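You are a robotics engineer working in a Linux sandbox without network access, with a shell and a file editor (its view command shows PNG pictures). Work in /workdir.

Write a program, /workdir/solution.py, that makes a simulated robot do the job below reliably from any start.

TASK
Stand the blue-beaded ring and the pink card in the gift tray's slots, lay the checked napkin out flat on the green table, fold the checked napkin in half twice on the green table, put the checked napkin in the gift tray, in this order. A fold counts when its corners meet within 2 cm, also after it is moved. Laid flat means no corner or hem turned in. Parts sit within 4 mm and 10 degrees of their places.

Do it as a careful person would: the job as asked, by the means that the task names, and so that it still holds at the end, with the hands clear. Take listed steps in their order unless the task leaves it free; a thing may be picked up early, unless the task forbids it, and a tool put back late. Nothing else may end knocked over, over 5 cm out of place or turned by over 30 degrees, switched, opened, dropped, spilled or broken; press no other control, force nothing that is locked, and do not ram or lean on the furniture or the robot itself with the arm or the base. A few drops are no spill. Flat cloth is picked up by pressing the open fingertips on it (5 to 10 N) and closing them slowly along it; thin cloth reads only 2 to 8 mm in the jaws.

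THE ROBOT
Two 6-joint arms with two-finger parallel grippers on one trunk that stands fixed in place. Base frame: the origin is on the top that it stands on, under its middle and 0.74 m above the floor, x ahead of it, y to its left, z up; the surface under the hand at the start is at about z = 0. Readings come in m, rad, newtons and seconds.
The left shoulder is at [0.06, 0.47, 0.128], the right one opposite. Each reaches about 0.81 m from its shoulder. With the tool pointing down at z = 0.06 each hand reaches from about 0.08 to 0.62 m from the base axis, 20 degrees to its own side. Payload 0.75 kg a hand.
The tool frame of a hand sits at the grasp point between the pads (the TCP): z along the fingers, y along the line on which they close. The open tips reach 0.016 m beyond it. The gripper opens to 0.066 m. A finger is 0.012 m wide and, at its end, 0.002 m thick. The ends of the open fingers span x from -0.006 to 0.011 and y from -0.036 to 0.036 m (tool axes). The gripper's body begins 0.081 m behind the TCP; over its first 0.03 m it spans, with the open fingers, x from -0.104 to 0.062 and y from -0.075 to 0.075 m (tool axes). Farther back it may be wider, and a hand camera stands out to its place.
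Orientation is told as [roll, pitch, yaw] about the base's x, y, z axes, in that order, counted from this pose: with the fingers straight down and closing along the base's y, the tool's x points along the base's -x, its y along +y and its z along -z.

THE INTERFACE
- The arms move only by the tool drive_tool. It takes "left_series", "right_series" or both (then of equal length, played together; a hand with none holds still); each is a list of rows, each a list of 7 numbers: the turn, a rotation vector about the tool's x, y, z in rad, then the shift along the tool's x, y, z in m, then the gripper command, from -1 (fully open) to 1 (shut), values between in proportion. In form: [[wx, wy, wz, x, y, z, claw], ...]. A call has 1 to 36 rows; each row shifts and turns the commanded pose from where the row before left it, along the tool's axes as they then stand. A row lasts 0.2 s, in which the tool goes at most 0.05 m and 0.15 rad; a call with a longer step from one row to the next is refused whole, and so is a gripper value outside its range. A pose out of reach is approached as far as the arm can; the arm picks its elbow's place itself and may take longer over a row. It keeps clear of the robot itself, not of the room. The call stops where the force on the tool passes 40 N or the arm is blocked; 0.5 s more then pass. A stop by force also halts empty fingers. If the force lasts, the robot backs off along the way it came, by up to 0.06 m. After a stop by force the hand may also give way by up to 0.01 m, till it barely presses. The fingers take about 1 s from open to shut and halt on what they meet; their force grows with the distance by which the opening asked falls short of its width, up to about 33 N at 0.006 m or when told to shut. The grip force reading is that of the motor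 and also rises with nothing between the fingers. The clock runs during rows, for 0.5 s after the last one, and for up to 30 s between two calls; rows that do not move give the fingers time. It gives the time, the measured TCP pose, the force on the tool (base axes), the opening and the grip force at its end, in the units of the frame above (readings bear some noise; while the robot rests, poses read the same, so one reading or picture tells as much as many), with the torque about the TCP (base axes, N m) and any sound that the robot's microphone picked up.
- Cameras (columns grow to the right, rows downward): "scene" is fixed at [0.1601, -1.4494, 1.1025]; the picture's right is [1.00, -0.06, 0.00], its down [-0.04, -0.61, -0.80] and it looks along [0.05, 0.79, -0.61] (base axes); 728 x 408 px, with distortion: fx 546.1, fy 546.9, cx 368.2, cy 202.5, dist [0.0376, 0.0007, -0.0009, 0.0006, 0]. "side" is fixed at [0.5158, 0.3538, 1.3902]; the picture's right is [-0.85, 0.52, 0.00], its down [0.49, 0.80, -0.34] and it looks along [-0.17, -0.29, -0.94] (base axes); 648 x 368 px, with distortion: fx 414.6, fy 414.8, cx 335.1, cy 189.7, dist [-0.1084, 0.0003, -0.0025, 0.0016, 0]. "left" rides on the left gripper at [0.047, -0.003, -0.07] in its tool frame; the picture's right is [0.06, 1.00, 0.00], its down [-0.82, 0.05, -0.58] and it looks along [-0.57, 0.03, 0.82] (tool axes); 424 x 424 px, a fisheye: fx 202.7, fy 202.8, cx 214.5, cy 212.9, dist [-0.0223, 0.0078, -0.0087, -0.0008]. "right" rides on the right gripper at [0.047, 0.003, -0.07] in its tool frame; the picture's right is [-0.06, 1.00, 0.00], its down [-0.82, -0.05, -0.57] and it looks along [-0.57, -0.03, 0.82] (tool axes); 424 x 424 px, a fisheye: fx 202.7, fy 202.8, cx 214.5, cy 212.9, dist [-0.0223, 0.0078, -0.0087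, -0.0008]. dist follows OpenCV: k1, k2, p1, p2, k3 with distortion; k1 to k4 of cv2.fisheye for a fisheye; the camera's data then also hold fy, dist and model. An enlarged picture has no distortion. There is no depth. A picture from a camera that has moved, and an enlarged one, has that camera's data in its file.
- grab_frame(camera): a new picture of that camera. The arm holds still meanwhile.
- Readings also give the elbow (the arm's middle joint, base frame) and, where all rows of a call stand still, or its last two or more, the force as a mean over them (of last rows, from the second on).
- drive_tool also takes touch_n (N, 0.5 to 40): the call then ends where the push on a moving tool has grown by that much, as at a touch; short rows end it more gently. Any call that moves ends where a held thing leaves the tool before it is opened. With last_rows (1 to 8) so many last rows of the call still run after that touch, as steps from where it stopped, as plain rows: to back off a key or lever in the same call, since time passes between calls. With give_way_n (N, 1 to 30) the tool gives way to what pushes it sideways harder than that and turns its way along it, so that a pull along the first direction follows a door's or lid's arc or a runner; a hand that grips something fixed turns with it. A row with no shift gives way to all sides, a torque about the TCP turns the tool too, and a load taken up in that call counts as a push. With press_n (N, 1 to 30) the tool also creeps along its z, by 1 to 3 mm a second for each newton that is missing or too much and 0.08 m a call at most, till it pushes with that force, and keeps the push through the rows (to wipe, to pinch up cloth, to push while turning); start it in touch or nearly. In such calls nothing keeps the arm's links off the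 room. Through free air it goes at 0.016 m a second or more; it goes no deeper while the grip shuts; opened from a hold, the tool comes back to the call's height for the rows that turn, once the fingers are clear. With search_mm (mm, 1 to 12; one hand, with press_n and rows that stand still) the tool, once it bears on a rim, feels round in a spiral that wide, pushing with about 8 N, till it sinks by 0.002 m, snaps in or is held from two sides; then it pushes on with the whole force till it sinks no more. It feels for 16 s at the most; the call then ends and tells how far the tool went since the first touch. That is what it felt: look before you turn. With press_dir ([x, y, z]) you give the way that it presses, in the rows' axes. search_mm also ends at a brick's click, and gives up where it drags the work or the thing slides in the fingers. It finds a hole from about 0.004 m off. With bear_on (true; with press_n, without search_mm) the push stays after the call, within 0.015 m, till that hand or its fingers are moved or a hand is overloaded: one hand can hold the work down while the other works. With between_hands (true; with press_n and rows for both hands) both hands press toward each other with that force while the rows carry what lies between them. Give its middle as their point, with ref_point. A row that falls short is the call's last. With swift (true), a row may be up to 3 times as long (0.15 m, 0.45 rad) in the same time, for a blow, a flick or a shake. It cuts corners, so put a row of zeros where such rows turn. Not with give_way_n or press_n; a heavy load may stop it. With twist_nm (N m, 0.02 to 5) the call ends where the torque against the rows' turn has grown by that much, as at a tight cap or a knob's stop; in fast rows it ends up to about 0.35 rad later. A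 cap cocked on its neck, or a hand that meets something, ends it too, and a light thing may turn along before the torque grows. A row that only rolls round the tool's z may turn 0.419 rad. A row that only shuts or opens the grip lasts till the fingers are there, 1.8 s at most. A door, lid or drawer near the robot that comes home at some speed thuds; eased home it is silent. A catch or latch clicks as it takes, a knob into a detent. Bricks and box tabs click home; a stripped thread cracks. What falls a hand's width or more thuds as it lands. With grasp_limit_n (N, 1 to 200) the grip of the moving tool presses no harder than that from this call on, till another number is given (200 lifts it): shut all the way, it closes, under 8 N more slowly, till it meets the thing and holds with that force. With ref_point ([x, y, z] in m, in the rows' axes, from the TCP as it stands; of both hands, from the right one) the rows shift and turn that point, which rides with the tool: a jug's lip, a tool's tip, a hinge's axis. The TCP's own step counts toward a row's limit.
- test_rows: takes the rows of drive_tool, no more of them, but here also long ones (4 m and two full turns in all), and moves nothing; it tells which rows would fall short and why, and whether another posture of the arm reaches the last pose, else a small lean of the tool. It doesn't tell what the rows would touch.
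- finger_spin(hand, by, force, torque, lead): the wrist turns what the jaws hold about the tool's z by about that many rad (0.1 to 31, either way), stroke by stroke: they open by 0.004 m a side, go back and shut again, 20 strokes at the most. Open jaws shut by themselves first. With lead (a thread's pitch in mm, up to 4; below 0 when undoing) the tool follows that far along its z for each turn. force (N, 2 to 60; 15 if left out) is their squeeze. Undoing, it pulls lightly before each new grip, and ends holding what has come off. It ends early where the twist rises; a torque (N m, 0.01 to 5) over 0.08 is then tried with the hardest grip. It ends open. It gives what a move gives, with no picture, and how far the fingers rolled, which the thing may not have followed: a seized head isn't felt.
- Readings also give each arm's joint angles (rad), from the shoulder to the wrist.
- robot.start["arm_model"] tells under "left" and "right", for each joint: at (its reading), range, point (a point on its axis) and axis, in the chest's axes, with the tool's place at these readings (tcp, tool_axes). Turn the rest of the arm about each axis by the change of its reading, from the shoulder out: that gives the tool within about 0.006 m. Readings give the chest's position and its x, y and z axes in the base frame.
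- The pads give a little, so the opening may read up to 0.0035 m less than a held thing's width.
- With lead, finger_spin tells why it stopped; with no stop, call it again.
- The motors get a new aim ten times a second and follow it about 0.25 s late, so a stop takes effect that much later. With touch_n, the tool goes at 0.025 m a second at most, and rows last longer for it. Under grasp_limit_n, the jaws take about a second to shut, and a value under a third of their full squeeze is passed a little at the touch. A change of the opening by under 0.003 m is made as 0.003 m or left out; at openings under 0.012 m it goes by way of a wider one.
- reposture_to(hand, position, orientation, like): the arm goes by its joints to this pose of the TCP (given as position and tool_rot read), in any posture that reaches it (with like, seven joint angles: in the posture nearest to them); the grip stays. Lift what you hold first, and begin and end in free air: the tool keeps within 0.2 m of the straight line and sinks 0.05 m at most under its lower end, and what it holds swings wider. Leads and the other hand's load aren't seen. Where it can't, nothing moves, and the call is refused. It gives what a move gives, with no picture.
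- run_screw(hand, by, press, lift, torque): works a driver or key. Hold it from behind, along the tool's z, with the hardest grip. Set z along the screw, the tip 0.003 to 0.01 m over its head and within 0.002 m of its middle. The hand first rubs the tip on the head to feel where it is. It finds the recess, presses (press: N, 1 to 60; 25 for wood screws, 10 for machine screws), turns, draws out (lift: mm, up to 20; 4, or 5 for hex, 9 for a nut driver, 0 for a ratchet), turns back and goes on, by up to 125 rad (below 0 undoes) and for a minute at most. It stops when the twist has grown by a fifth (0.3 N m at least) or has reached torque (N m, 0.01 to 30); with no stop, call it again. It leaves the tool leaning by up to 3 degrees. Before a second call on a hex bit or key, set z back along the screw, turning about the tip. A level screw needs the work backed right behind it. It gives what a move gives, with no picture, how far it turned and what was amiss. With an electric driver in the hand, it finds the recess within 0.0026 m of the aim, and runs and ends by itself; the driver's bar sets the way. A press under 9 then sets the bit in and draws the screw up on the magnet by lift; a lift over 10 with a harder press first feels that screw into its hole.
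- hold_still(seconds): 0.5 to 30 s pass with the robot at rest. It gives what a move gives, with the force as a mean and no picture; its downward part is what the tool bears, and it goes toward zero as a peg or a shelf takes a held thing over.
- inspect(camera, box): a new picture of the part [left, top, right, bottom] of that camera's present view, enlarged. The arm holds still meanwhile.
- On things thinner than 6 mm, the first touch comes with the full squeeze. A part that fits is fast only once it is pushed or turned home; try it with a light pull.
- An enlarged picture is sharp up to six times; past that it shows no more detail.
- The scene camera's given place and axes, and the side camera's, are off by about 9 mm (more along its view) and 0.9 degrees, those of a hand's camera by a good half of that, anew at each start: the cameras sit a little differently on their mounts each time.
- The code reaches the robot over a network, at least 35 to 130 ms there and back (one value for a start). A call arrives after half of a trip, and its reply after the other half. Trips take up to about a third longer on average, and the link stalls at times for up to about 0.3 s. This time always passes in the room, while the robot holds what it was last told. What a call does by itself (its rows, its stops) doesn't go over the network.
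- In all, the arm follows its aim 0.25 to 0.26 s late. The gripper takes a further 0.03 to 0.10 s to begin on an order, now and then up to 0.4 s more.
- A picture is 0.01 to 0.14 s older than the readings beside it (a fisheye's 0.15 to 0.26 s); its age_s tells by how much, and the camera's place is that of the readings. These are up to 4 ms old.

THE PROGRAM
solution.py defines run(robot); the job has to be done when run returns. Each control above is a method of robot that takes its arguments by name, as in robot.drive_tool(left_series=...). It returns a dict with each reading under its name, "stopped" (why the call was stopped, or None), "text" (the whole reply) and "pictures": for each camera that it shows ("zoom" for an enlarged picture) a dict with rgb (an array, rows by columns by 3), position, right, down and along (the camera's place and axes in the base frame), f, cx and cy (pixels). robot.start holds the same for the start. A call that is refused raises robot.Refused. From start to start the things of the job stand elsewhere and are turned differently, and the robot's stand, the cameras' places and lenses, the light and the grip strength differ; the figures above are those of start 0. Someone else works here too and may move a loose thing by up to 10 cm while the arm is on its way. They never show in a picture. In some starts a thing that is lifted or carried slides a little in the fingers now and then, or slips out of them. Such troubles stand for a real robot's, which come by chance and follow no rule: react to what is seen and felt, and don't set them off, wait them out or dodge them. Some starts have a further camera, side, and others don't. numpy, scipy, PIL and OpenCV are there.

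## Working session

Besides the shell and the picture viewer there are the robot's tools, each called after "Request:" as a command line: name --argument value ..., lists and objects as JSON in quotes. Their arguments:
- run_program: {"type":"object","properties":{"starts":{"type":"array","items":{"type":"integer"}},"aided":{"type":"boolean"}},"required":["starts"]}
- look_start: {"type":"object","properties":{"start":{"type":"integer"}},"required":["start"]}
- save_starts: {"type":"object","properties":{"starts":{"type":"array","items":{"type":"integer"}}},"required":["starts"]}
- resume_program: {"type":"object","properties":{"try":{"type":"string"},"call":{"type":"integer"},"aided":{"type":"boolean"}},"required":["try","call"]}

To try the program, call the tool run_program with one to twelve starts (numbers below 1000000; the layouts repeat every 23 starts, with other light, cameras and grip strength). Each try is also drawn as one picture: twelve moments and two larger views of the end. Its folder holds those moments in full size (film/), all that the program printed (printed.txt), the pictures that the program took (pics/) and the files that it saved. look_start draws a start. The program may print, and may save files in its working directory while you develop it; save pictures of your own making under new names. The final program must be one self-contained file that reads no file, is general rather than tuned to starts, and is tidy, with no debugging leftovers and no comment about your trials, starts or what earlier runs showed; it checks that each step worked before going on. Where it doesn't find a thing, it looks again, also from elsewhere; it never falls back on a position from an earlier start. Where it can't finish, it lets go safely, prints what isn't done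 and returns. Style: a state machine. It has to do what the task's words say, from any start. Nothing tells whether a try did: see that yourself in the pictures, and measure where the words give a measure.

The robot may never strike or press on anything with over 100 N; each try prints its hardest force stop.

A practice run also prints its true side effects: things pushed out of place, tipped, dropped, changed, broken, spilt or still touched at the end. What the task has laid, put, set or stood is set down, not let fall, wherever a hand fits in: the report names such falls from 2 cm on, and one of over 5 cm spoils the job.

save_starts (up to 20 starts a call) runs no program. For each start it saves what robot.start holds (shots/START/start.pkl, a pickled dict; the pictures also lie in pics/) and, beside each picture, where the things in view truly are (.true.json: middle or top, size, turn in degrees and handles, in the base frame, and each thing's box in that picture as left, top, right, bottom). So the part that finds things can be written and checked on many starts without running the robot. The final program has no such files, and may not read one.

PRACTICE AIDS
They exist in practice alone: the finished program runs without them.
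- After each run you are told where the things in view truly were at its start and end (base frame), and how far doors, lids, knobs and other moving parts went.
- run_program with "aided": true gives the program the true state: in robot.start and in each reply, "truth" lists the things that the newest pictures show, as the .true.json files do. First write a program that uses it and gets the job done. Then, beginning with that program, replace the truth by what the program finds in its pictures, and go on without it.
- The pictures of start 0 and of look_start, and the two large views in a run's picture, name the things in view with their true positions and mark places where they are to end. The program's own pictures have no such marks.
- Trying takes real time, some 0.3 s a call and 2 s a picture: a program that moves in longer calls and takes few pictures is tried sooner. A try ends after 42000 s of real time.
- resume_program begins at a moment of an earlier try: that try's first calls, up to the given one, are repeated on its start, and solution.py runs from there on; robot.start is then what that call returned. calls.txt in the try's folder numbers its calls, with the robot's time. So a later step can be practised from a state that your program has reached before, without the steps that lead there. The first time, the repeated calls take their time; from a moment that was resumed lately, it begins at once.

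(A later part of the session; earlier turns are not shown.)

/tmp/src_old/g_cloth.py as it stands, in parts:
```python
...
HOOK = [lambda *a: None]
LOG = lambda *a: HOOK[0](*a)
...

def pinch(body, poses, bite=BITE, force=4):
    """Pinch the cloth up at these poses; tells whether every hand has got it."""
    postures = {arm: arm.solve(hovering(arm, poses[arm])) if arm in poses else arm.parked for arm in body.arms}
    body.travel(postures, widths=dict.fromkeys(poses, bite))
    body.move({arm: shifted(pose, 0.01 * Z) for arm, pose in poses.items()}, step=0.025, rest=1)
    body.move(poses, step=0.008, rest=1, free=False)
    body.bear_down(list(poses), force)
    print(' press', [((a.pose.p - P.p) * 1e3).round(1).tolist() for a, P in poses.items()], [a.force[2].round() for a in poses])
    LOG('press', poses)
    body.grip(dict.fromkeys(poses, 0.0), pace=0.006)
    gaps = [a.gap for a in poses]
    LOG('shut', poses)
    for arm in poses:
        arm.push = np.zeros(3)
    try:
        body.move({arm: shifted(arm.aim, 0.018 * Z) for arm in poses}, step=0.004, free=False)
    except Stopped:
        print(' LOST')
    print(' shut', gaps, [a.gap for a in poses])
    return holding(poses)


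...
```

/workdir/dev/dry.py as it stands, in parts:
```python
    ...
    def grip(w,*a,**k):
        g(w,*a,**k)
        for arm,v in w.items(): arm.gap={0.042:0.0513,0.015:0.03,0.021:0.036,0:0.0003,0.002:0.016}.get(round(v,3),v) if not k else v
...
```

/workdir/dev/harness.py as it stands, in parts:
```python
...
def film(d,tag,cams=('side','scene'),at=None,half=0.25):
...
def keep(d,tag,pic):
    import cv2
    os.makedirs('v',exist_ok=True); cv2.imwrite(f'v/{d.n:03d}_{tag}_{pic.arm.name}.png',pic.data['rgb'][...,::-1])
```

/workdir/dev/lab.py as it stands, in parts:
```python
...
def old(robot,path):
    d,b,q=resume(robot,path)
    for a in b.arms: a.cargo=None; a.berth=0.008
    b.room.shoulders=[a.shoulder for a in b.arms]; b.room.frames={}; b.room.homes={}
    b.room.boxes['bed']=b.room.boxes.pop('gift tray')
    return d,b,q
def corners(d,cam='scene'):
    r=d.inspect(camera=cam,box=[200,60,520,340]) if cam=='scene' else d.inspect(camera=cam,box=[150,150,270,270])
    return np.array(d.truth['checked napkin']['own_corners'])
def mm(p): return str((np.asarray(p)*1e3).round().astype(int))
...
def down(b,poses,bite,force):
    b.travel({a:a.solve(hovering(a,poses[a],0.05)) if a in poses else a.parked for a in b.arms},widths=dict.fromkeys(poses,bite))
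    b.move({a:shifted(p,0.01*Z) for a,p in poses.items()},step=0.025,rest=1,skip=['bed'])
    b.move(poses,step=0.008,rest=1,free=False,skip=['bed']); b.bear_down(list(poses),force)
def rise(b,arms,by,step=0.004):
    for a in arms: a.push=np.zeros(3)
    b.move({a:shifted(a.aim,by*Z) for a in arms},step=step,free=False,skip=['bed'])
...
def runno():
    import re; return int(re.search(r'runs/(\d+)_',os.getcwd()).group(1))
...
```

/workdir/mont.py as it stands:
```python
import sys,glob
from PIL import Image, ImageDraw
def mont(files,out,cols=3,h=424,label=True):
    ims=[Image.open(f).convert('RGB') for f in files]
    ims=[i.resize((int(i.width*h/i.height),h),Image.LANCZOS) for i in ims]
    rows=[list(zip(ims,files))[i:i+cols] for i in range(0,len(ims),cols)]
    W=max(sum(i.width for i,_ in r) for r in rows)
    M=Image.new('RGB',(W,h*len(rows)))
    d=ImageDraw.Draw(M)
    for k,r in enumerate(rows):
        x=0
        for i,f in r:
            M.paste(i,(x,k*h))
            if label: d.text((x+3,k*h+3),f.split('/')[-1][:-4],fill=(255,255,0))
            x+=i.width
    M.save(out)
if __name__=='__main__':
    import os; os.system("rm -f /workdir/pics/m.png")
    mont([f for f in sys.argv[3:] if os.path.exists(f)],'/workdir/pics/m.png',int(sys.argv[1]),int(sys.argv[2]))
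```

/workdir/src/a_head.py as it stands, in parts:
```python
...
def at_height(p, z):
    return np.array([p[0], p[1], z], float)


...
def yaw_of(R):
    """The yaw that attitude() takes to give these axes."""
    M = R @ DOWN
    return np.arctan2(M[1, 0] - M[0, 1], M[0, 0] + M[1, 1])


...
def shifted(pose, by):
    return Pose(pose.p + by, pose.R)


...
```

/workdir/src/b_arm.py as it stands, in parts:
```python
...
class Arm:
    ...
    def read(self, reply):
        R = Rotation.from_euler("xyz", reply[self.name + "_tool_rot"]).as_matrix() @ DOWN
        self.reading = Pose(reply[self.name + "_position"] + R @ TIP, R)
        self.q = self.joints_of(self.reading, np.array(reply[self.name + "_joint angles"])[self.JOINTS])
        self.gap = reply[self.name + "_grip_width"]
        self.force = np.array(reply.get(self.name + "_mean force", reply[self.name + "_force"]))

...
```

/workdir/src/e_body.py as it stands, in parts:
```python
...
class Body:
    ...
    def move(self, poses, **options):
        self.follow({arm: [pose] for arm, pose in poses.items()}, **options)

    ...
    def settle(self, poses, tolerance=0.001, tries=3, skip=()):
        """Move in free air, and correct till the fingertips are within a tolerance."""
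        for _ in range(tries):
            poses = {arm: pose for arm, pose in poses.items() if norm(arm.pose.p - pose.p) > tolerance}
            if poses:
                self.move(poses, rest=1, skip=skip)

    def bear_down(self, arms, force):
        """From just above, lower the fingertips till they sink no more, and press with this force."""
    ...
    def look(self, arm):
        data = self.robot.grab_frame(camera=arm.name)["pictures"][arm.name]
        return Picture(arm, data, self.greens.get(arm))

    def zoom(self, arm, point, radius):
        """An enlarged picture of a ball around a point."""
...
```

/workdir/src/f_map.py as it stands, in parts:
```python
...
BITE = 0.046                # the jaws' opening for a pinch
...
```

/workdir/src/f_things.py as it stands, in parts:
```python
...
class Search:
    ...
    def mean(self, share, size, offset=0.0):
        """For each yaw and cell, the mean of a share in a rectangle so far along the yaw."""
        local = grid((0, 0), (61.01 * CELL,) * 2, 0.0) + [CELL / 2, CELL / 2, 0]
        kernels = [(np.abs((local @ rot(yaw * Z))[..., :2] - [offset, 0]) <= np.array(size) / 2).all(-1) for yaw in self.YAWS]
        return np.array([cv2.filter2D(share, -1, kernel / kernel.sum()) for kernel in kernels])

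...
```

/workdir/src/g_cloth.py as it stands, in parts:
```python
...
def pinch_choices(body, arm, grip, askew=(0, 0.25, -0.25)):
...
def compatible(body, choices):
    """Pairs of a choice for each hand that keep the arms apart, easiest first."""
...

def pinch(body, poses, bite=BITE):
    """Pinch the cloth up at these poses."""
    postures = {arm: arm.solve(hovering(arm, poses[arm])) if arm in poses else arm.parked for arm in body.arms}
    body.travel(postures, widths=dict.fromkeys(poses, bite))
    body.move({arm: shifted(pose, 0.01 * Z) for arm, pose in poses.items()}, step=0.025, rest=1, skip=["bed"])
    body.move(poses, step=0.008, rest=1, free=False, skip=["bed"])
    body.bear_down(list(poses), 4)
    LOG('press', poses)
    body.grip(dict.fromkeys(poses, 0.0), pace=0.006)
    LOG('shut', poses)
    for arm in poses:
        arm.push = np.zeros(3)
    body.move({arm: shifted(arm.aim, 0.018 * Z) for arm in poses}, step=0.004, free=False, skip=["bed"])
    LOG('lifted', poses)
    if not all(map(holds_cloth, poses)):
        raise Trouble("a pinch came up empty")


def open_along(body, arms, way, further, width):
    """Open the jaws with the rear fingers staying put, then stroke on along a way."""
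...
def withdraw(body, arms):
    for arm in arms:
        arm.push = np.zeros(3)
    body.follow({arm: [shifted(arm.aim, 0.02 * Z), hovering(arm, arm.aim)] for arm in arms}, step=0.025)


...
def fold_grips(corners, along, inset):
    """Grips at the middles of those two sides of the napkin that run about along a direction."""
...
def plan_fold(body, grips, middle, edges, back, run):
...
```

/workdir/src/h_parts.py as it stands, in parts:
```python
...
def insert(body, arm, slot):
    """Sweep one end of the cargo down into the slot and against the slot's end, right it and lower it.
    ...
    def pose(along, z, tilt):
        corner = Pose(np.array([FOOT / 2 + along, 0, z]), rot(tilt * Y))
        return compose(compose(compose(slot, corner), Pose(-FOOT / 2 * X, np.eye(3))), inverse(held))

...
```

View /workdir/pics/m.png

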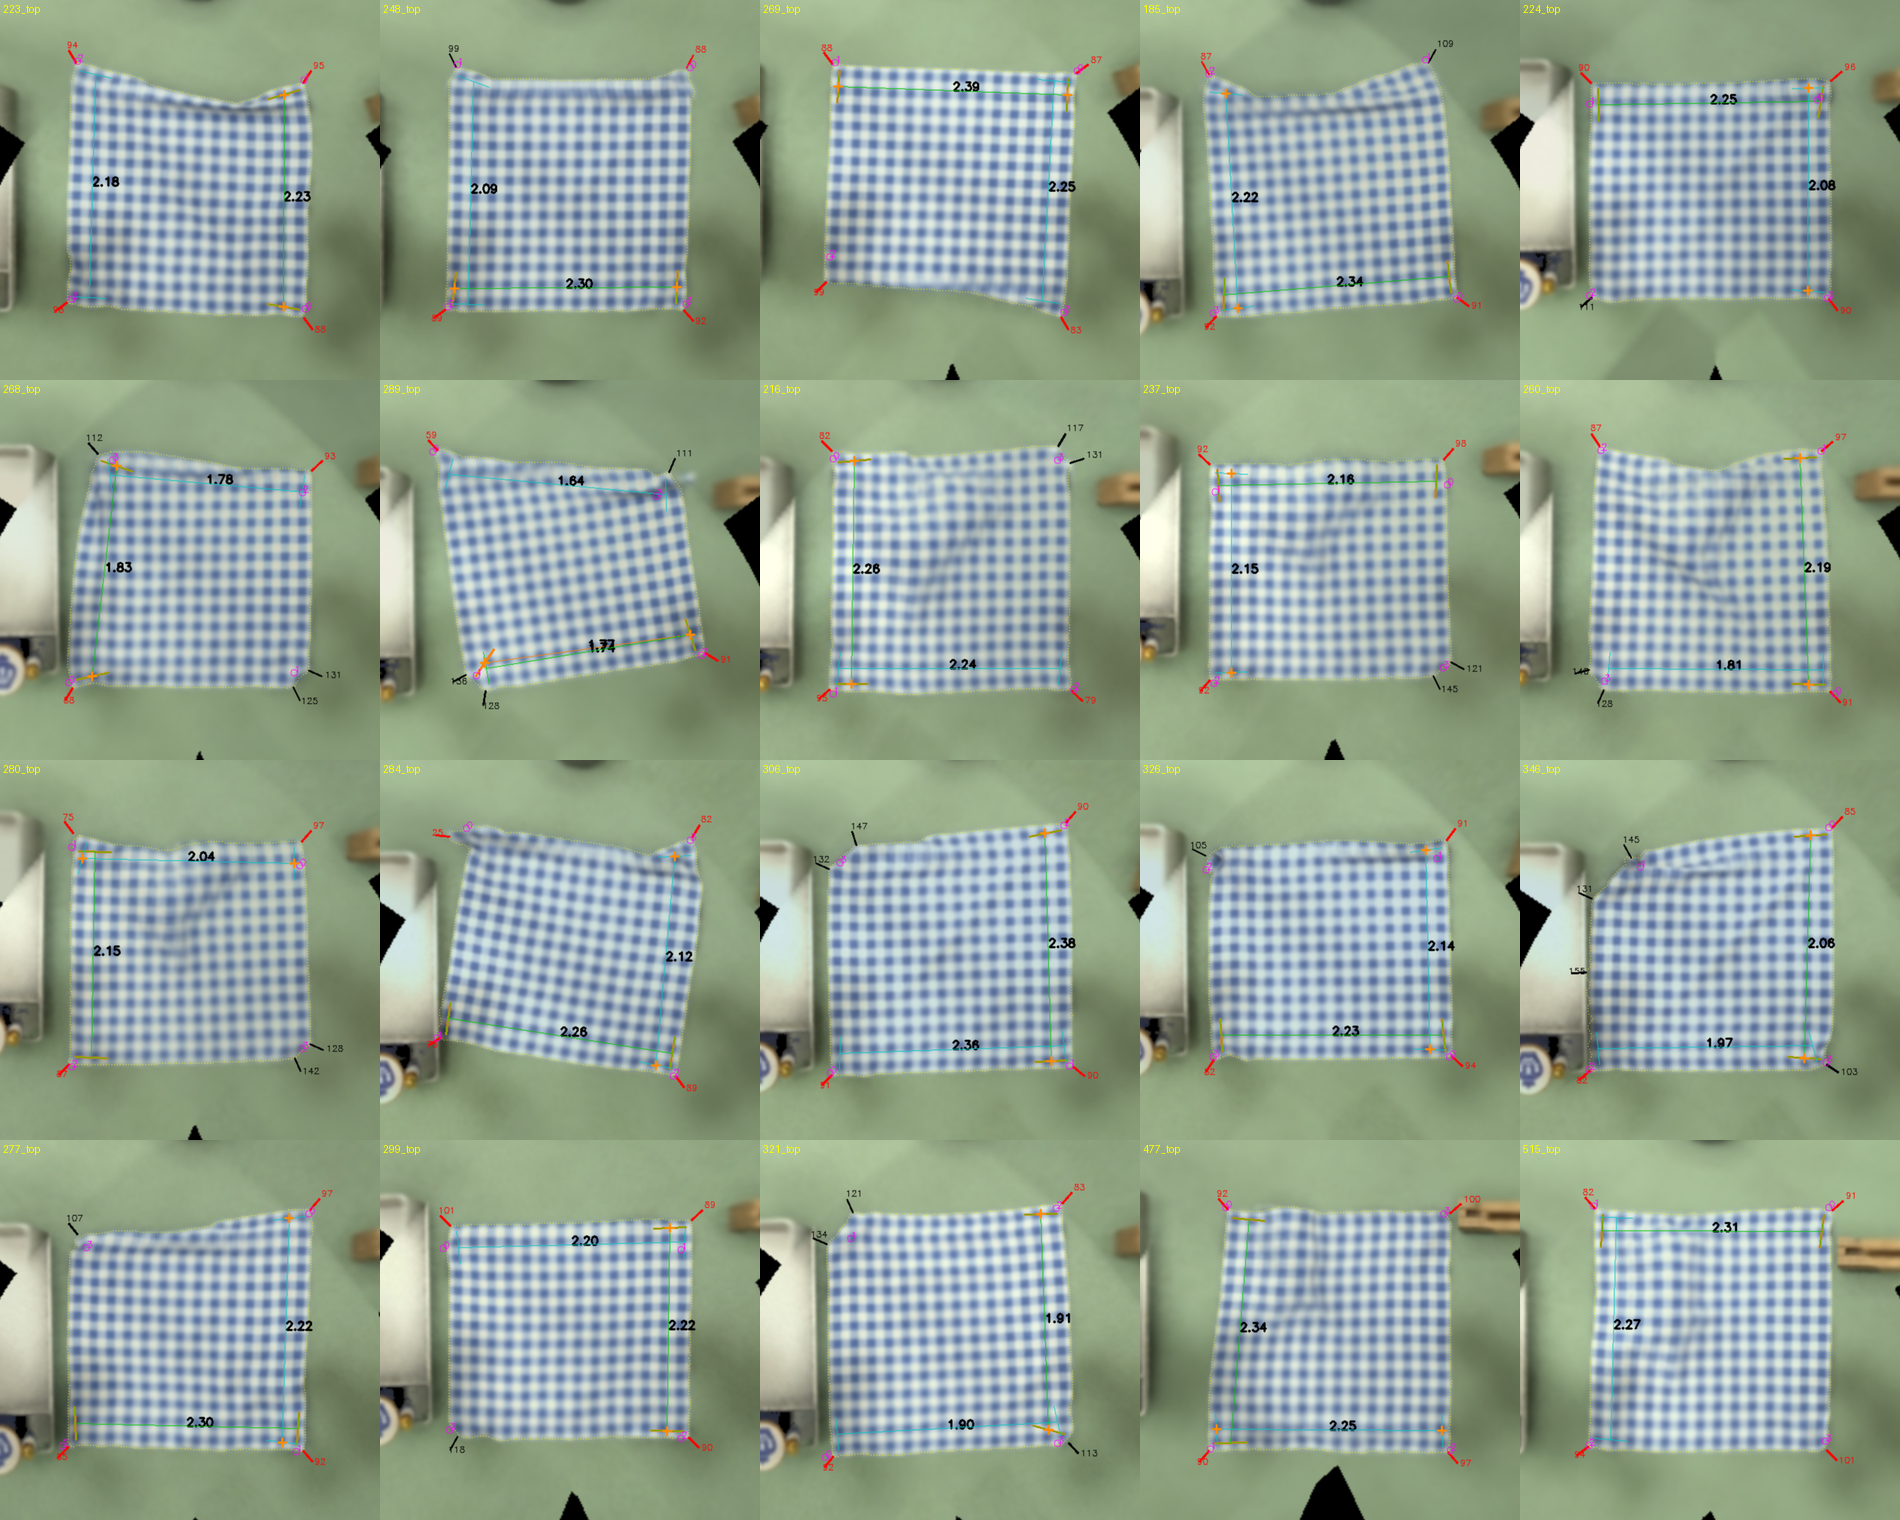

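```bash
cd /workdir; cat > solution.py <<'EOF'
import sys; sys.path.insert(0,'/workdir/dev')
from lab import *
@guarded
def run(robot):
    k=runno()-43
    d,b,q=old(robot,'/workdir/runs/012_start6/fold0.pkl'); L,R=b.arms; HOOK[0]=lambda *a:None
    C=corners(d); print(mm(C))
    ends={L:(0,1) if C[0,1]>0 else (3,2),R:(3,2) if C[0,1]>0 else (0,1)}
    kind,bite,force,inset=[('along',0.048,10,0.018),('across',0.04,5,0.015),('across',0.05,9,0.018),('along',0.034,9,0.03)][k]
    P={}
    for a,(i,j) in ends.items():
        x=min(C[i,0],C[j,0])-inset if kind=='along' else max(C[i,0],C[j,0])+0.007-bite/2
        P[a]=pinch_choices(b,a,Grip(np.array([x,C[i,1]-a.side*0.06,0]),np.pi/2 if kind=='along' else 0.0),[0])[0].pose
    def st(tag):
        C=corners(d); print(tag,*['%s %s gap %.4f top %s low %s |'%(a.name[0],mm(a.pose.p),a.gap,mm(C[i]),mm(C[j])) for a,(i,j) in ends.items()])
    down(b,P,bite,force); st('down'); print([a.force.round() for a in b.arms])
    b.grip(dict.fromkeys(P,0.0),pace=0.006); st('shut')
    rise(b,list(P),0.018); rise(b,list(P),0.07,0.02); st('up')
    for a in b.arms: keep(d,'up',b.look(a))
    film(d,'up',('scene',),[0.33,0,0.05],0.2)
EOF
```

```text
(no output)
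```

Request:
resume_program --try "012_start6" --call 124 --aided true

```text
start 6: the program ran to its end; ended at 207 s after 15 calls; force stops 0; side effects: gift napkin is still touched; picture: runs/043_start6/film.png
truly, at the start (base frame, m): blue-beaded ring middle [0.127, 0.292, 0.038], turned 159.0 degrees; pink card middle [0.236, 0.428, 0.038], turned -68.0 degrees; checked napkin middle [0.408, 0.293, 0.024], its own corners [[0.302, 0.297, 0.009], [0.389, 0.221, 0.001], [0.391, 0.221, 0.019], [0.433, 0.418, 0.003]], 19% lying open; green table top [0.33, 0.005, 0.0], turned -90.0 degrees; gift tray top [0.305, -0.33, 0.005], turned -90.0 degrees; card stand middle [0.237, 0.429, 0.013], turned -68.0 degrees; ring block middle [0.21, 0.275, 0.015], turned -90.0 degrees; gift tray middle [0.33, -0.33, 0.016], turned -90.0 degrees
truly, at the end (base frame, m): blue-beaded ring middle [0.127, 0.292, 0.038], turned 159.0 degrees; pink card middle [0.236, 0.428, 0.038], turned -68.0 degrees; checked napkin middle [0.323, 0.002, 0.029], its own corners [[0.392, 0.089, 0.041], [0.395, 0.161, 0.005], [0.392, -0.16, 0.001], [0.386, -0.146, 0.069]], 43% lying open; green table top [0.33, 0.005, 0.0], turned -90.0 degrees; gift tray top [0.305, -0.33, 0.005], turned -90.0 degrees; gift tray middle [0.33, -0.33, 0.016], turned -90.0 degrees; ring block middle [0.21, 0.275, 0.015], turned -90.0 degrees; card stand middle [0.237, 0.429, 0.013], turned -68.0 degrees
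```

Request:
resume_program --try "012_start6" --call 124 --aided true

```text
start 6: the program ran to its end; ended at 196 s after 2 calls; force stops 0; side effects: none; picture: runs/044_start6/film.png
truly, at the start (base frame, m): blue-beaded ring middle [0.127, 0.292, 0.038], turned 159.0 degrees; pink card middle [0.236, 0.428, 0.038], turned -68.0 degrees; checked napkin middle [0.408, 0.293, 0.024], its own corners [[0.302, 0.297, 0.009], [0.389, 0.221, 0.001], [0.391, 0.221, 0.019], [0.433, 0.418, 0.003]], 19% lying open; green table top [0.33, 0.005, 0.0], turned -90.0 degrees; gift tray top [0.305, -0.33, 0.005], turned -90.0 degrees; card stand middle [0.237, 0.429, 0.013], turned -68.0 degrees; ring block middle [0.21, 0.275, 0.015], turned -90.0 degrees; gift tray middle [0.33, -0.33, 0.016], turned -90.0 degrees
truly, at the end (base frame, m): blue-beaded ring middle [0.127, 0.292, 0.038], turned 159.0 degrees; pink card middle [0.236, 0.428, 0.038], turned -68.0 degrees; checked napkin middle [0.312, -0.001, 0.002], its own corners [[0.39, 0.161, 0.004], [0.39, 0.168, 0.001], [0.386, -0.174, 0.001], [0.393, -0.173, 0.003]], 50% lying open; green table top [0.33, 0.005, 0.0], turned -90.0 degrees; gift tray top [0.305, -0.33, 0.005], turned -90.0 degrees; gift tray middle [0.33, -0.33, 0.016], turned -90.0 degrees; ring block middle [0.21, 0.275, 0.015], turned -90.0 degrees; card stand middle [0.237, 0.429, 0.013], turned -68.0 degrees
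```

```bash
cd /workdir; tail -n 20 runs/04[34]_*/out.txt; python mont.py 3 400 runs/04[34]_*/v/*.png
```

```text
==> runs/043_start6/out.txt <==
[[ 390  161    4]
 [ 390  168    1]
 [ 386 -174    1]
 [ 393 -173    3]]
down l [371 101   3] gap 0.0479 top [390 162   5] low [390 169   1] | r [ 367 -114    3] gap 0.0476 top [ 393 -174    5] low [ 386 -174    1] |
[array([ 3., -6., 15.]), array([ 2.,  2., 16.])]
shut l [370  99   3] gap 0.0027 top [389 136  19] low [392 150   6] | r [ 367 -114    3] gap 0.0037 top [ 394 -151    1] low [ 390 -155    1] |
up l [370 100  89] gap 0.0024 top [392  90  41] low [395 161   5] | r [ 365 -112   88] gap 0.0014 top [ 386 -146   69] low [ 392 -160    1] |

==> runs/044_start6/out.txt <==
[[ 390  161    4]
 [ 390  168    1]
 [ 386 -174    1]
 [ 393 -173    3]]
FAIL NoWay('no way through [[0.38, 0.1, 0.04], [0.38, -0.12, 0.03]]') plan:125<follow:133<move:136<down:17<run:16
```

```bash
cd /workdir; python mont.py 3 424 runs/043_*/v/*.png; cat > solution.py <<'EOF'
import sys; sys.path.insert(0,'/workdir/dev')
from lab import *
@guarded
def run(robot):
    k=runno()-45
    d,b,q=old(robot,'/workdir/runs/012_start6/fold0.pkl'); L,R=b.arms; HOOK[0]=lambda *a:None
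    C=corners(d)
    ends={L:(0,1),R:(3,2)}
    for a,(kind,bite,force,inset,shut) in zip(b.arms,[[('along',0.048,7,0.018,0.005),('along',0.048,7,0.018,0.0035)],[('across',0.045,5,0,0.0),('across',0.045,5,0,0.004)]][k]):
        i,j=ends[a]
        x=min(C[i,0],C[j,0])-inset if kind=='along' else max(C[i,0],C[j,0])+0.007-bite/2
        P={a:pinch_choices(b,a,Grip(np.array([x,C[i,1]-a.side*0.06,0]),np.pi/2 if kind=='along' else 0.0),[0])[0].pose}
        def st(tag):
            C=corners(d); print(tag,'%s %s gap %.4f top %s low %s |'%(a.name[0],mm(a.pose.p),a.gap,mm(C[i]),mm(C[j])))
        down(b,P,bite,force); st('down')
        b.grip(dict.fromkeys(P,shut),pace=0.006); st('shut'); keep(d,'shut',b.zoom(a,a.pose.p,0.035))
        rise(b,list(P),0.018); st('18'); rise(b,list(P),0.07,0.02); st('up'); keep(d,'up',b.zoom(a,a.pose.p,0.035))
        rise(b,list(P),-0.08,0.02); b.grip({a:0.04}); rise(b,list(P),0.04,0.02)
EOF
```

```text
(no output)
```

View /workdir/pics/m.png

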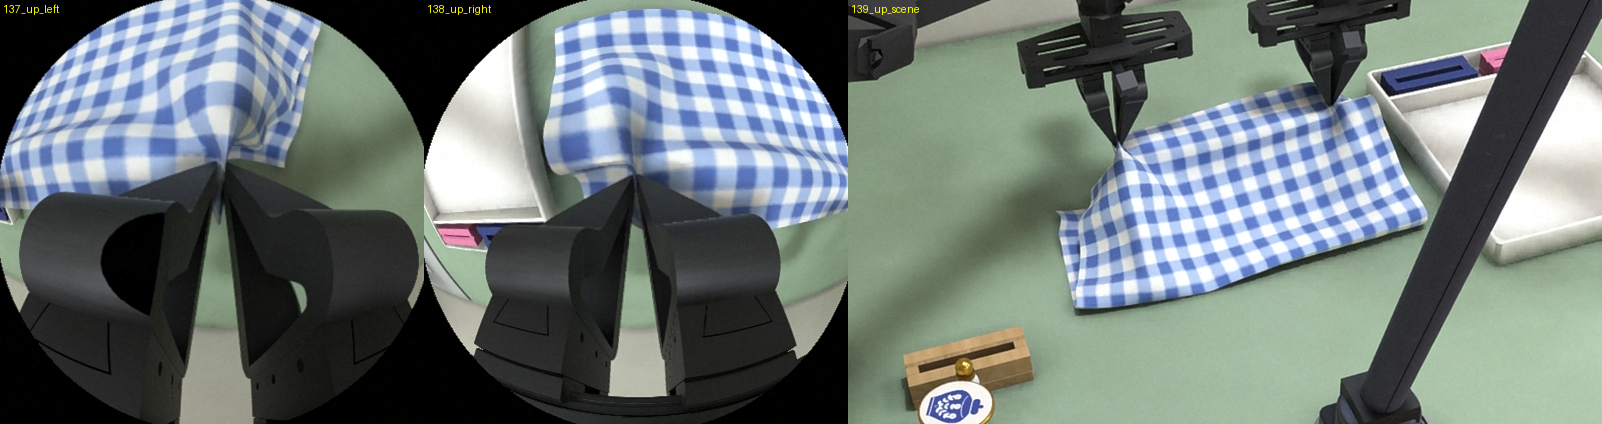

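Request:
resume_program --try "012_start6" --call 124 --aided true

```text
start 6: the program ran to its end; ended at 224 s after 29 calls; force stops 0; side effects: gift napkin is still touched; picture: runs/045_start6/film.png
truly, at the start (base frame, m): blue-beaded ring middle [0.127, 0.292, 0.038], turned 159.0 degrees; pink card middle [0.236, 0.428, 0.038], turned -68.0 degrees; checked napkin middle [0.408, 0.293, 0.024], its own corners [[0.302, 0.297, 0.009], [0.389, 0.221, 0.001], [0.391, 0.221, 0.019], [0.433, 0.418, 0.003]], 19% lying open; green table top [0.33, 0.005, 0.0], turned -90.0 degrees; gift tray top [0.305, -0.33, 0.005], turned -90.0 degrees; card stand middle [0.237, 0.429, 0.013], turned -68.0 degrees; ring block middle [0.21, 0.275, 0.015], turned -90.0 degrees; gift tray middle [0.33, -0.33, 0.016], turned -90.0 degrees
truly, at the end (base frame, m): blue-beaded ring middle [0.127, 0.292, 0.038], turned 159.0 degrees; pink card middle [0.236, 0.428, 0.038], turned -68.0 degrees; checked napkin middle [0.322, 0.0, 0.003], its own corners [[0.411, 0.111, 0.001], [0.391, 0.17, 0.005], [0.391, -0.167, 0.001], [0.411, -0.144, 0.001]], 49% lying open; green table top [0.33, 0.005, 0.0], turned -90.0 degrees; gift tray top [0.305, -0.33, 0.005], turned -90.0 degrees; gift tray middle [0.33, -0.33, 0.016], turned -90.0 degrees; card stand middle [0.237, 0.429, 0.013], turned -68.0 degrees; ring block middle [0.21, 0.275, 0.015], turned -90.0 degrees
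```

Request:
resume_program --try "012_start6" --call 124 --aided true

```text
start 6: the program ran to its end; ended at 223 s after 29 calls; force stops 0; side effects: gift napkin is still touched; picture: runs/046_start6/film.png
truly, at the start (base frame, m): blue-beaded ring middle [0.127, 0.292, 0.038], turned 159.0 degrees; pink card middle [0.236, 0.428, 0.038], turned -68.0 degrees; checked napkin middle [0.408, 0.293, 0.024], its own corners [[0.302, 0.297, 0.009], [0.389, 0.221, 0.001], [0.391, 0.221, 0.019], [0.433, 0.418, 0.003]], 19% lying open; green table top [0.33, 0.005, 0.0], turned -90.0 degrees; gift tray top [0.305, -0.33, 0.005], turned -90.0 degrees; card stand middle [0.237, 0.429, 0.013], turned -68.0 degrees; ring block middle [0.21, 0.275, 0.015], turned -90.0 degrees; gift tray middle [0.33, -0.33, 0.016], turned -90.0 degrees
truly, at the end (base frame, m): blue-beaded ring middle [0.127, 0.292, 0.038], turned 159.0 degrees; pink card middle [0.236, 0.428, 0.038], turned -68.0 degrees; checked napkin middle [0.335, -0.007, 0.005], its own corners [[0.38, 0.155, 0.035], [0.412, 0.15, 0.007], [0.41, -0.162, 0.001], [0.418, -0.134, 0.004]], 45% lying open; green table top [0.33, 0.005, 0.0], turned -90.0 degrees; gift tray top [0.305, -0.33, 0.005], turned -90.0 degrees; gift tray middle [0.33, -0.33, 0.016], turned -90.0 degrees; card stand middle [0.237, 0.429, 0.013], turned -68.0 degrees; ring block middle [0.21, 0.275, 0.015], turned -90.0 degrees
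```

```bash
cd /workdir; tail -n 20 runs/04[56]_*/out.txt; python mont.py 4 400 runs/04[56]_*/v/*.png; cp pics/m.png pics/m2.png
```

```text
==> runs/045_start6/out.txt <==
down l [372 100   3] gap 0.0478 top [390 162   5] low [390 168   1] |
shut l [373 102   3] gap 0.0043 top [394 143  14] low [392 165   6] |
18 l [373 102  18] gap 0.0046 top [397 143   2] low [392 168   2] |
up l [373 101  88] gap 0.0046 top [409 112   2] low [391 170   5] |
down r [ 367 -113    3] gap 0.0474 top [ 423 -139    8] low [ 391 -168    1] |
shut r [ 369 -115    3] gap 0.0041 top [ 400 -150   10] low [ 388 -165    2] |
   !! 152 ['stopped in row 3 (right hand): the held thing left the tool; the commanded pose is now the measured one']
FAIL Lost('stopped in row 3 (right hand): the held thing left the tool; the commanded pose is now the measured one') play:110<run:129<follow:133<move:136<rise:21<run:17

==> runs/046_start6/out.txt <==
down l [374 101   3] gap 0.0449 top [390 162   4] low [390 168   1] |
shut l [372  99   3] gap 0.0077 top [396 144  29] low [403 166   8] |
18 l [374 102  18] gap 0.0019 top [403 152  18] low [404 167   7] |
up l [375 102  87] gap 0.0019 top [403 151  95] low [404 167   7] |
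down r [ 377 -113    3] gap 0.0444 top [ 424 -147    3] low [ 388 -172    1] |
shut r [ 376 -113    3] gap 0.0066 top [ 412 -141    5] low [ 406 -161    1] |
   !! 152 ['stopped in row 1 (right hand): the held thing left the tool; the commanded pose is now the measured one']
FAIL Lost('stopped in row 1 (right hand): the held thing left the tool; the commanded pose is now the measured one') play:110<run:129<follow:133<move:136<rise:21<run:17
```

View /workdir/pics/m2.png

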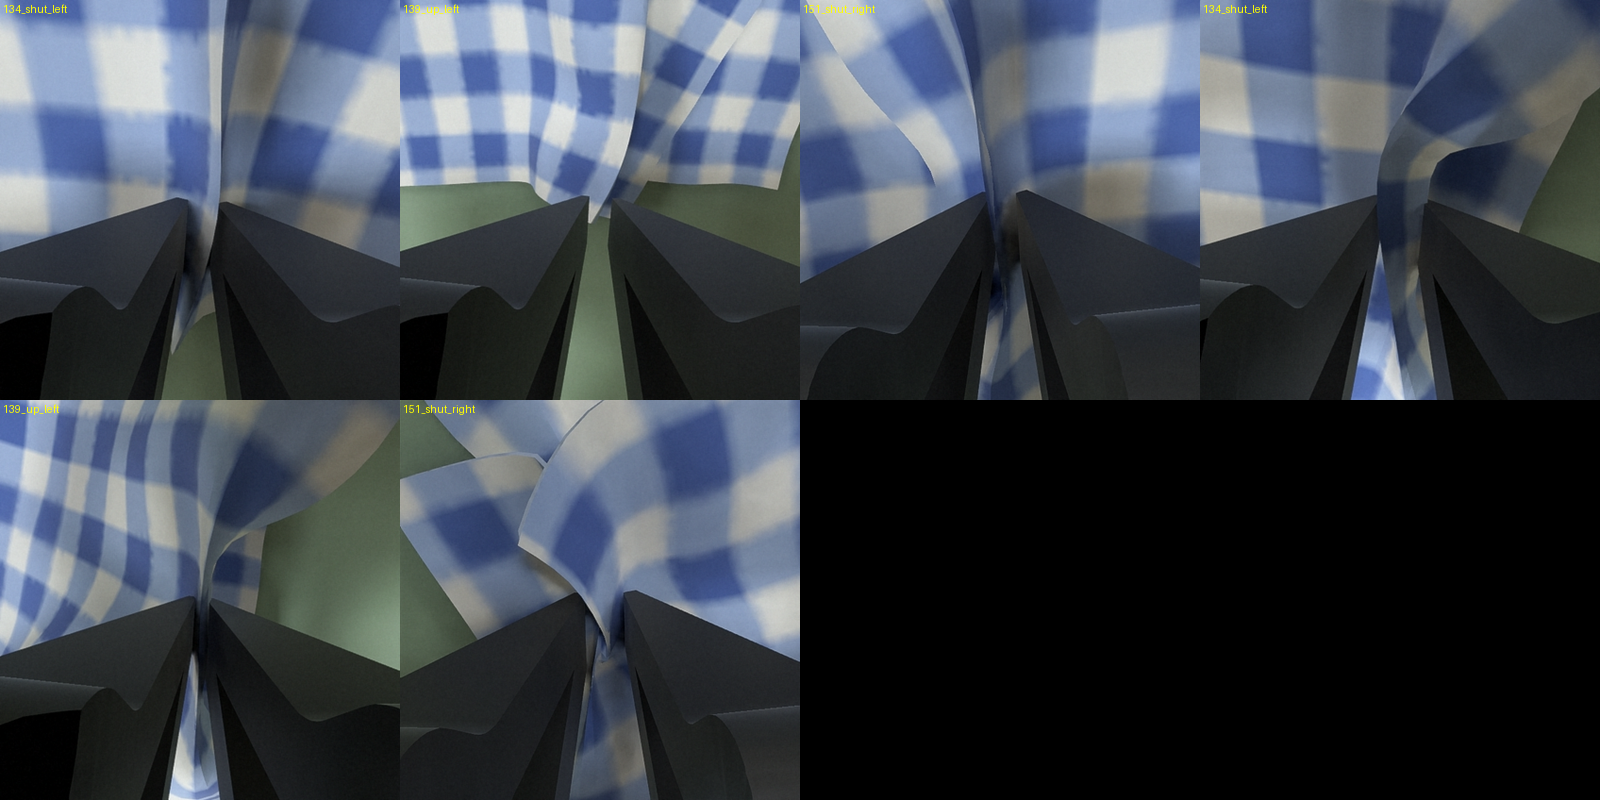

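```bash
cd /workdir; cat > solution.py <<'EOF'
import sys; sys.path.insert(0,'/workdir/dev')
from lab import *
@guarded
def run(robot):
    k=runno()-47
    d,b,q=old(robot,'/workdir/runs/012_start6/fold0.pkl'); L,R=b.arms; HOOK[0]=lambda *a:None
    C=corners(d)
    ends={L:(0,1),R:(3,2)}
    def st(tag):
        C=corners(d); print(tag,*['%s %s gap %.4f top %s low %s |'%(a.name[0],mm(a.pose.p),a.gap,mm(C[i]),mm(C[j])) for a,(i,j) in ends.items()])
    def at(inset):
        ch={a:[c for c in pinch_choices(b,a,Grip(np.array([C[j,0]-inset,a.side*0.1,0]),np.pi/2),[0]) if np.cos(yaw_of(c.pose.R))>0] for a,(i,j) in ends.items()}
        return {a:c.pose for a,c in compatible(b,ch)[0][1].items()}
    def pics(tag):
        for a in b.arms: keep(d,tag,b.zoom(a,at_height(a.pose.p,0),0.06))
    if k==0:
        P=at(0.018); down(b,P,0.064,20); st('down')
    else:
        P=at(0.014); down(b,P,0.06,2); st('down')
        b.move({a:shifted(a.aim,-0.022*X) for a in P},step=0.006,free=False); st('slid'); rise(b,list(P),0.02,0.01); pics('slid')
        P=at(0.006); b.move({a:shifted(p,0.012*Z) for a,p in P.items()},widths=dict.fromkeys(P,0.046),rest=2)
        b.move(P,step=0.008,rest=1,free=False); b.bear_down(list(P),4); st('down')
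    b.grip(dict.fromkeys(P,0.0),pace=0.006); st('shut')
    rise(b,list(P),0.018); rise(b,list(P),0.07,0.02); st('up'); pics('up')
EOF
```

```text
(no output)
```

Request:
resume_program --try "012_start6" --call 124 --aided true

```text
start 6: the program ran to its end; ended at 207 s after 13 calls; force stops 0; side effects: gift napkin is still touched; picture: runs/047_start6/film.png
truly, at the start (base frame, m): blue-beaded ring middle [0.127, 0.292, 0.038], turned 159.0 degrees; pink card middle [0.236, 0.428, 0.038], turned -68.0 degrees; checked napkin middle [0.408, 0.293, 0.024], its own corners [[0.302, 0.297, 0.009], [0.389, 0.221, 0.001], [0.391, 0.221, 0.019], [0.433, 0.418, 0.003]], 19% lying open; green table top [0.33, 0.005, 0.0], turned -90.0 degrees; gift tray top [0.305, -0.33, 0.005], turned -90.0 degrees; card stand middle [0.237, 0.429, 0.013], turned -68.0 degrees; ring block middle [0.21, 0.275, 0.015], turned -90.0 degrees; gift tray middle [0.33, -0.33, 0.016], turned -90.0 degrees
truly, at the end (base frame, m): blue-beaded ring middle [0.127, 0.292, 0.038], turned 159.0 degrees; pink card middle [0.236, 0.428, 0.038], turned -68.0 degrees; checked napkin middle [0.333, 0.003, 0.039], its own corners [[0.399, 0.105, 0.089], [0.401, 0.107, 0.043], [0.44, -0.129, 0.001], [0.373, -0.139, 0.072]], 39% lying open; green table top [0.33, 0.005, 0.0], turned -90.0 degrees; gift tray top [0.305, -0.33, 0.005], turned -90.0 degrees; gift tray middle [0.33, -0.33, 0.016], turned -90.0 degrees; ring block middle [0.21, 0.275, 0.015], turned -90.0 degrees; card stand middle [0.237, 0.429, 0.013], turned -68.0 degrees
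```

Request:
resume_program --try "012_start6" --call 124 --aided true

```text
start 6: the program ran to its end; ended at 214 s after 21 calls; force stops 0; side effects: none; picture: runs/048_start6/film.png
truly, at the start (base frame, m): blue-beaded ring middle [0.127, 0.292, 0.038], turned 159.0 degrees; pink card middle [0.236, 0.428, 0.038], turned -68.0 degrees; checked napkin middle [0.408, 0.293, 0.024], its own corners [[0.302, 0.297, 0.009], [0.389, 0.221, 0.001], [0.391, 0.221, 0.019], [0.433, 0.418, 0.003]], 19% lying open; green table top [0.33, 0.005, 0.0], turned -90.0 degrees; gift tray top [0.305, -0.33, 0.005], turned -90.0 degrees; card stand middle [0.237, 0.429, 0.013], turned -68.0 degrees; ring block middle [0.21, 0.275, 0.015], turned -90.0 degrees; gift tray middle [0.33, -0.33, 0.016], turned -90.0 degrees
truly, at the end (base frame, m): blue-beaded ring middle [0.127, 0.292, 0.038], turned 159.0 degrees; pink card middle [0.236, 0.428, 0.038], turned -68.0 degrees; checked napkin middle [0.297, -0.012, 0.002], its own corners [[0.388, 0.142, 0.003], [0.381, 0.157, 0.001], [0.364, -0.186, 0.001], [0.363, -0.193, 0.004]], 50% lying open; green table top [0.33, 0.005, 0.0], turned -90.0 degrees; gift tray top [0.305, -0.33, 0.005], turned -90.0 degrees; gift tray middle [0.33, -0.33, 0.016], turned -90.0 degrees; ring block middle [0.21, 0.275, 0.015], turned -90.0 degrees; card stand middle [0.237, 0.429, 0.013], turned -68.0 degrees
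```

```bash
cd /workdir; tail -n 20 runs/04[78]_*/out.txt; python mont.py 3 400 runs/04[78]_*/v/*.png
```

```text
==> runs/047_start6/out.txt <==
down l [373 100   5] gap 0.0621 top [390 160   3] low [391 167   1] | r [ 367 -101    4] gap 0.0627 top [ 391 -172    8] low [ 386 -172    1] |
shut l [369  93   5] gap 0.0071 top [386 110  18] low [388 136  10] | r [361 -97   5] gap 0.0044 top [ 363 -146   23] low [ 381 -148    1] |
up l [366  93  91] gap 0.0027 top [399 105  89] low [401 107  42] | r [361 -92  91] gap 0.0032 top [ 373 -139   72] low [ 440 -129    1] |

==> runs/048_start6/out.txt <==
down l [377 100   5] gap 0.0598 top [390 161   5] low [390 168   1] | r [ 372 -100    5] gap 0.0595 top [ 392 -173    9] low [ 386 -174    1] |
slid l [355  99   5] gap 0.0598 top [368 162   5] low [369 168   1] | r [ 351 -101    5] gap 0.0595 top [ 373 -173    8] low [ 368 -173    1] |
down l [384  99   3] gap 0.0461 top [369 161   4] low [370 168   1] | r [ 380 -101    4] gap 0.0457 top [ 373 -174    1] low [ 369 -174    1] |
shut l [384 100   3] gap 0.0000 top [384 145   4] low [380 157   1] | r [ 380 -100    4] gap 0.0000 top [ 365 -191    4] low [ 364 -185    1] |
   !! 143 ['stopped in row 4 (left hand): the held thing left the tool; the commanded pose is now the measured one']
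FAIL Lost('stopped in row 4 (left hand): the held thing left the tool; the commanded pose is now the measured one') play:110<run:129<follow:133<move:136<rise:21<run:24
```

View /workdir/pics/m.png

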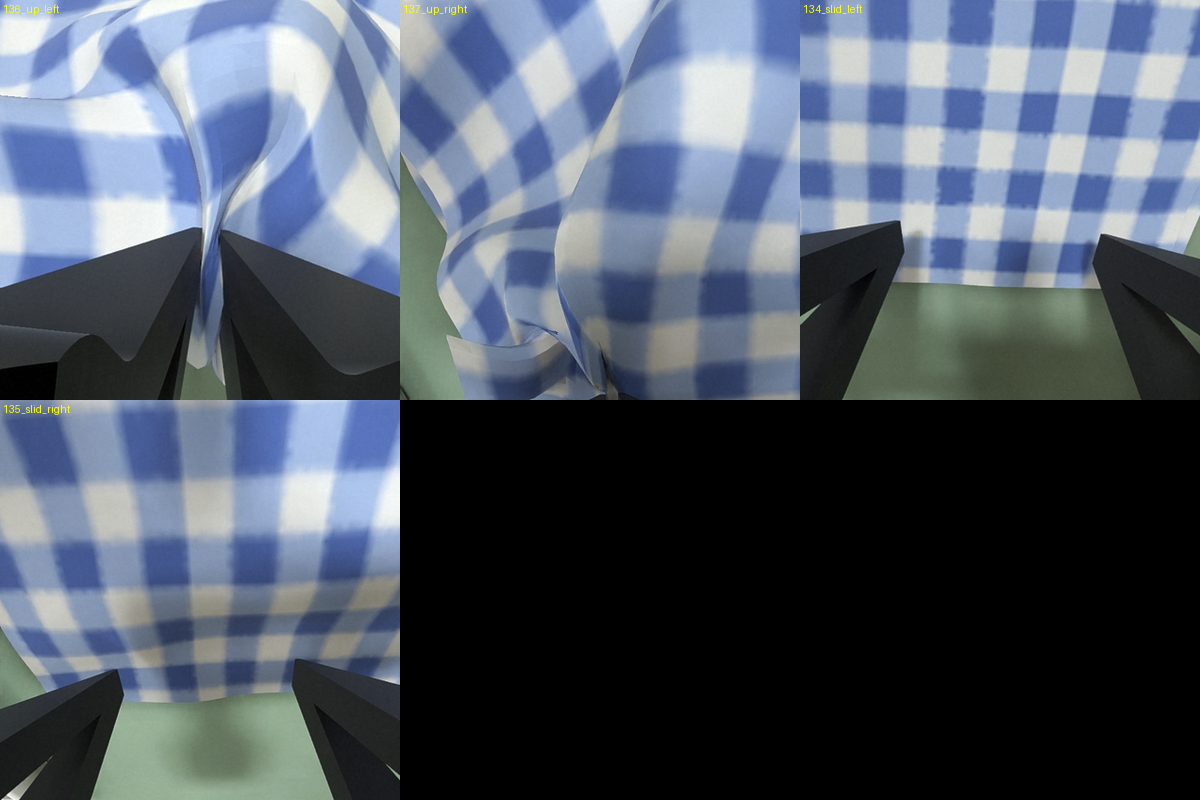

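```bash
cd /workdir; python - <<'EOF'
import re
s=open('src/g_cloth.py').read()
s=s.replace('def pinch(body, poses, bite=BITE):','def pinch(body, poses, bite=BITE, force=4):').replace('body.bear_down(list(poses), 4)\n    LOG(\'press\'','body.bear_down(list(poses), force)\n    LOG(\'press\'')
open('src/g_cloth.py','w').write(s)
EOF
cat > solution.py <<'EOF'
import sys; sys.path.insert(0,'/workdir/dev')
from lab import *
@guarded
def run(robot):
    k=runno()-49
    d,b,q=old(robot,'/workdir/runs/012_start6/fold0.pkl'); L,R=b.arms
    def st(tag,*a):
        if tag in('press','shut','lifted','taut','laid','open','end'):
            C=corners(d); print(tag,*['%s %.4f'%(mm(a.pose.p),a.gap) for a in b.arms],'top',mm(C[0]),mm(C[3]),'low',mm(C[1]),mm(C[2]))
            if tag in('taut','laid','end'): film(d,tag,('scene',),[0.32,0.03,0.07],0.16)
            if tag=='lifted':
                for a in b.arms: keep(d,tag,b.look(a))
    HOOK[0]=st
    print(mm(q) if not isinstance(q,dict) else q)
    bite,force,dy,inset=[(0.064,20,0.0,0.018),(0.064,12,0.005,0.012),(0.054,20,-0.005,0.012)][k]
    Q=np.array([[0.224,-0.172+dy,0],[0.392,-0.172+dy,0],[0.392,0.168+dy,0],[0.224,0.168+dy,0]])
    edges = np.array([[0.305, -0.02, 0.0], [0.28, -0.005, 0.0], [0.33, -0.005, 0.0]])
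    lay=plan_fold(b,fold_grips(Q,Y,inset),Q.mean(0),edges,Y,0.22)
    pinch(b,lay.poses,bite,force)
    lay.run(stretch=False)
    b.settle({arm: shifted(arm.aim, 0.003 * Z) for arm in b.arms}, 0.0015, 1)
    open_along(b, b.arms, -lay.back, 0.012, 0.03)
    withdraw(b, b.arms); st('end')
EOF
```

```text
(no output)
```

Request:
resume_program --try "012_start6" --call 124 --aided true

```text
start 6: the program ran to its end; ended at 193 s after 0 calls; force stops 0; side effects: none; picture: runs/049_start6/film.png
truly, at the start (base frame, m): blue-beaded ring middle [0.127, 0.292, 0.038], turned 159.0 degrees; pink card middle [0.236, 0.428, 0.038], turned -68.0 degrees; checked napkin middle [0.408, 0.293, 0.024], its own corners [[0.302, 0.297, 0.009], [0.389, 0.221, 0.001], [0.391, 0.221, 0.019], [0.433, 0.418, 0.003]], 19% lying open; green table top [0.33, 0.005, 0.0], turned -90.0 degrees; gift tray top [0.305, -0.33, 0.005], turned -90.0 degrees; card stand middle [0.237, 0.429, 0.013], turned -68.0 degrees; ring block middle [0.21, 0.275, 0.015], turned -90.0 degrees; gift tray middle [0.33, -0.33, 0.016], turned -90.0 degrees
truly, at the end (base frame, m): blue-beaded ring middle [0.127, 0.292, 0.038], turned 159.0 degrees; pink card middle [0.236, 0.428, 0.038], turned -68.0 degrees; checked napkin middle [0.312, -0.001, 0.002], its own corners [[0.39, 0.161, 0.004], [0.39, 0.168, 0.001], [0.386, -0.174, 0.001], [0.393, -0.173, 0.003]], 50% lying open; green table top [0.33, 0.005, 0.0], turned -90.0 degrees; gift tray top [0.305, -0.33, 0.005], turned -90.0 degrees; ring block middle [0.21, 0.275, 0.015], turned -90.0 degrees; gift tray middle [0.33, -0.33, 0.016], turned -90.0 degrees; card stand middle [0.237, 0.429, 0.013], turned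 -68.0 degrees
```

Request:
resume_program --try "012_start6" --call 124 --aided true

```text
start 6: the program ran to its end; ended at 193 s after 0 calls; force stops 0; side effects: none; picture: runs/050_start6/film.png
truly, at the start (base frame, m): blue-beaded ring middle [0.127, 0.292, 0.038], turned 159.0 degrees; pink card middle [0.236, 0.428, 0.038], turned -68.0 degrees; checked napkin middle [0.408, 0.293, 0.024], its own corners [[0.302, 0.297, 0.009], [0.389, 0.221, 0.001], [0.391, 0.221, 0.019], [0.433, 0.418, 0.003]], 19% lying open; green table top [0.33, 0.005, 0.0], turned -90.0 degrees; gift tray top [0.305, -0.33, 0.005], turned -90.0 degrees; card stand middle [0.237, 0.429, 0.013], turned -68.0 degrees; ring block middle [0.21, 0.275, 0.015], turned -90.0 degrees; gift tray middle [0.33, -0.33, 0.016], turned -90.0 degrees
truly, at the end (base frame, m): blue-beaded ring middle [0.127, 0.292, 0.038], turned 159.0 degrees; pink card middle [0.236, 0.428, 0.038], turned -68.0 degrees; checked napkin middle [0.312, -0.001, 0.002], its own corners [[0.39, 0.161, 0.004], [0.39, 0.168, 0.001], [0.386, -0.174, 0.001], [0.393, -0.173, 0.003]], 50% lying open; green table top [0.33, 0.005, 0.0], turned -90.0 degrees; gift tray top [0.305, -0.33, 0.005], turned -90.0 degrees; ring block middle [0.21, 0.275, 0.015], turned -90.0 degrees; gift tray middle [0.33, -0.33, 0.016], turned -90.0 degrees; card stand middle [0.237, 0.429, 0.013], turned -68.0 degrees
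```

```bash
cd /workdir; tail -n 20 runs/049_*/out.txt runs/050_*/out.txt; python mont.py 5 330 runs/049_*/v/*.png runs/050_*/v/*.png
```

```text
==> runs/049_start6/out.txt <==
FAIL ValueError('setting an array element with a sequence. The requested array has an inhomogeneous shape after 1 dimensions. The detected shape was (2,) + inhomogeneous part.') mm:12<run:14

==> runs/050_start6/out.txt <==
FAIL ValueError('setting an array element with a sequence. The requested array has an inhomogeneous shape after 1 dimensions. The detected shape was (2,) + inhomogeneous part.') mm:12<run:14Traceback (most recent call last):
  File "/workdir/mont.py", line 19, in <module>
    mont([f for f in sys.argv[3:] if os.path.exists(f)],'/workdir/pics/m.png',int(sys.argv[1]),int(sys.argv[2]))
    ~~~~^^^^^^^^^^^^^^^^^^^^^^^^^^^^^^^^^^^^^^^^^^^^^^^^^^^^^^^^^^^^^^^^^^^^^^^^^^^^^^^^^^^^^^^^^^^^^^^^^^^^^^^^
  File "/workdir/mont.py", line 7, in mont
    W=max(sum(i.width for i,_ in r) for r in rows)
ValueError: max() iterable argument is empty
```

View /workdir/pics/m.png

```text
The path /workdir/pics/m.png does not exist. Please provide a valid path.
```

```bash
cd /workdir; sed -i '/print(mm(q) if/d; s/runno()-49/runno()-51/' solution.py
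```

```text
(no output)
```

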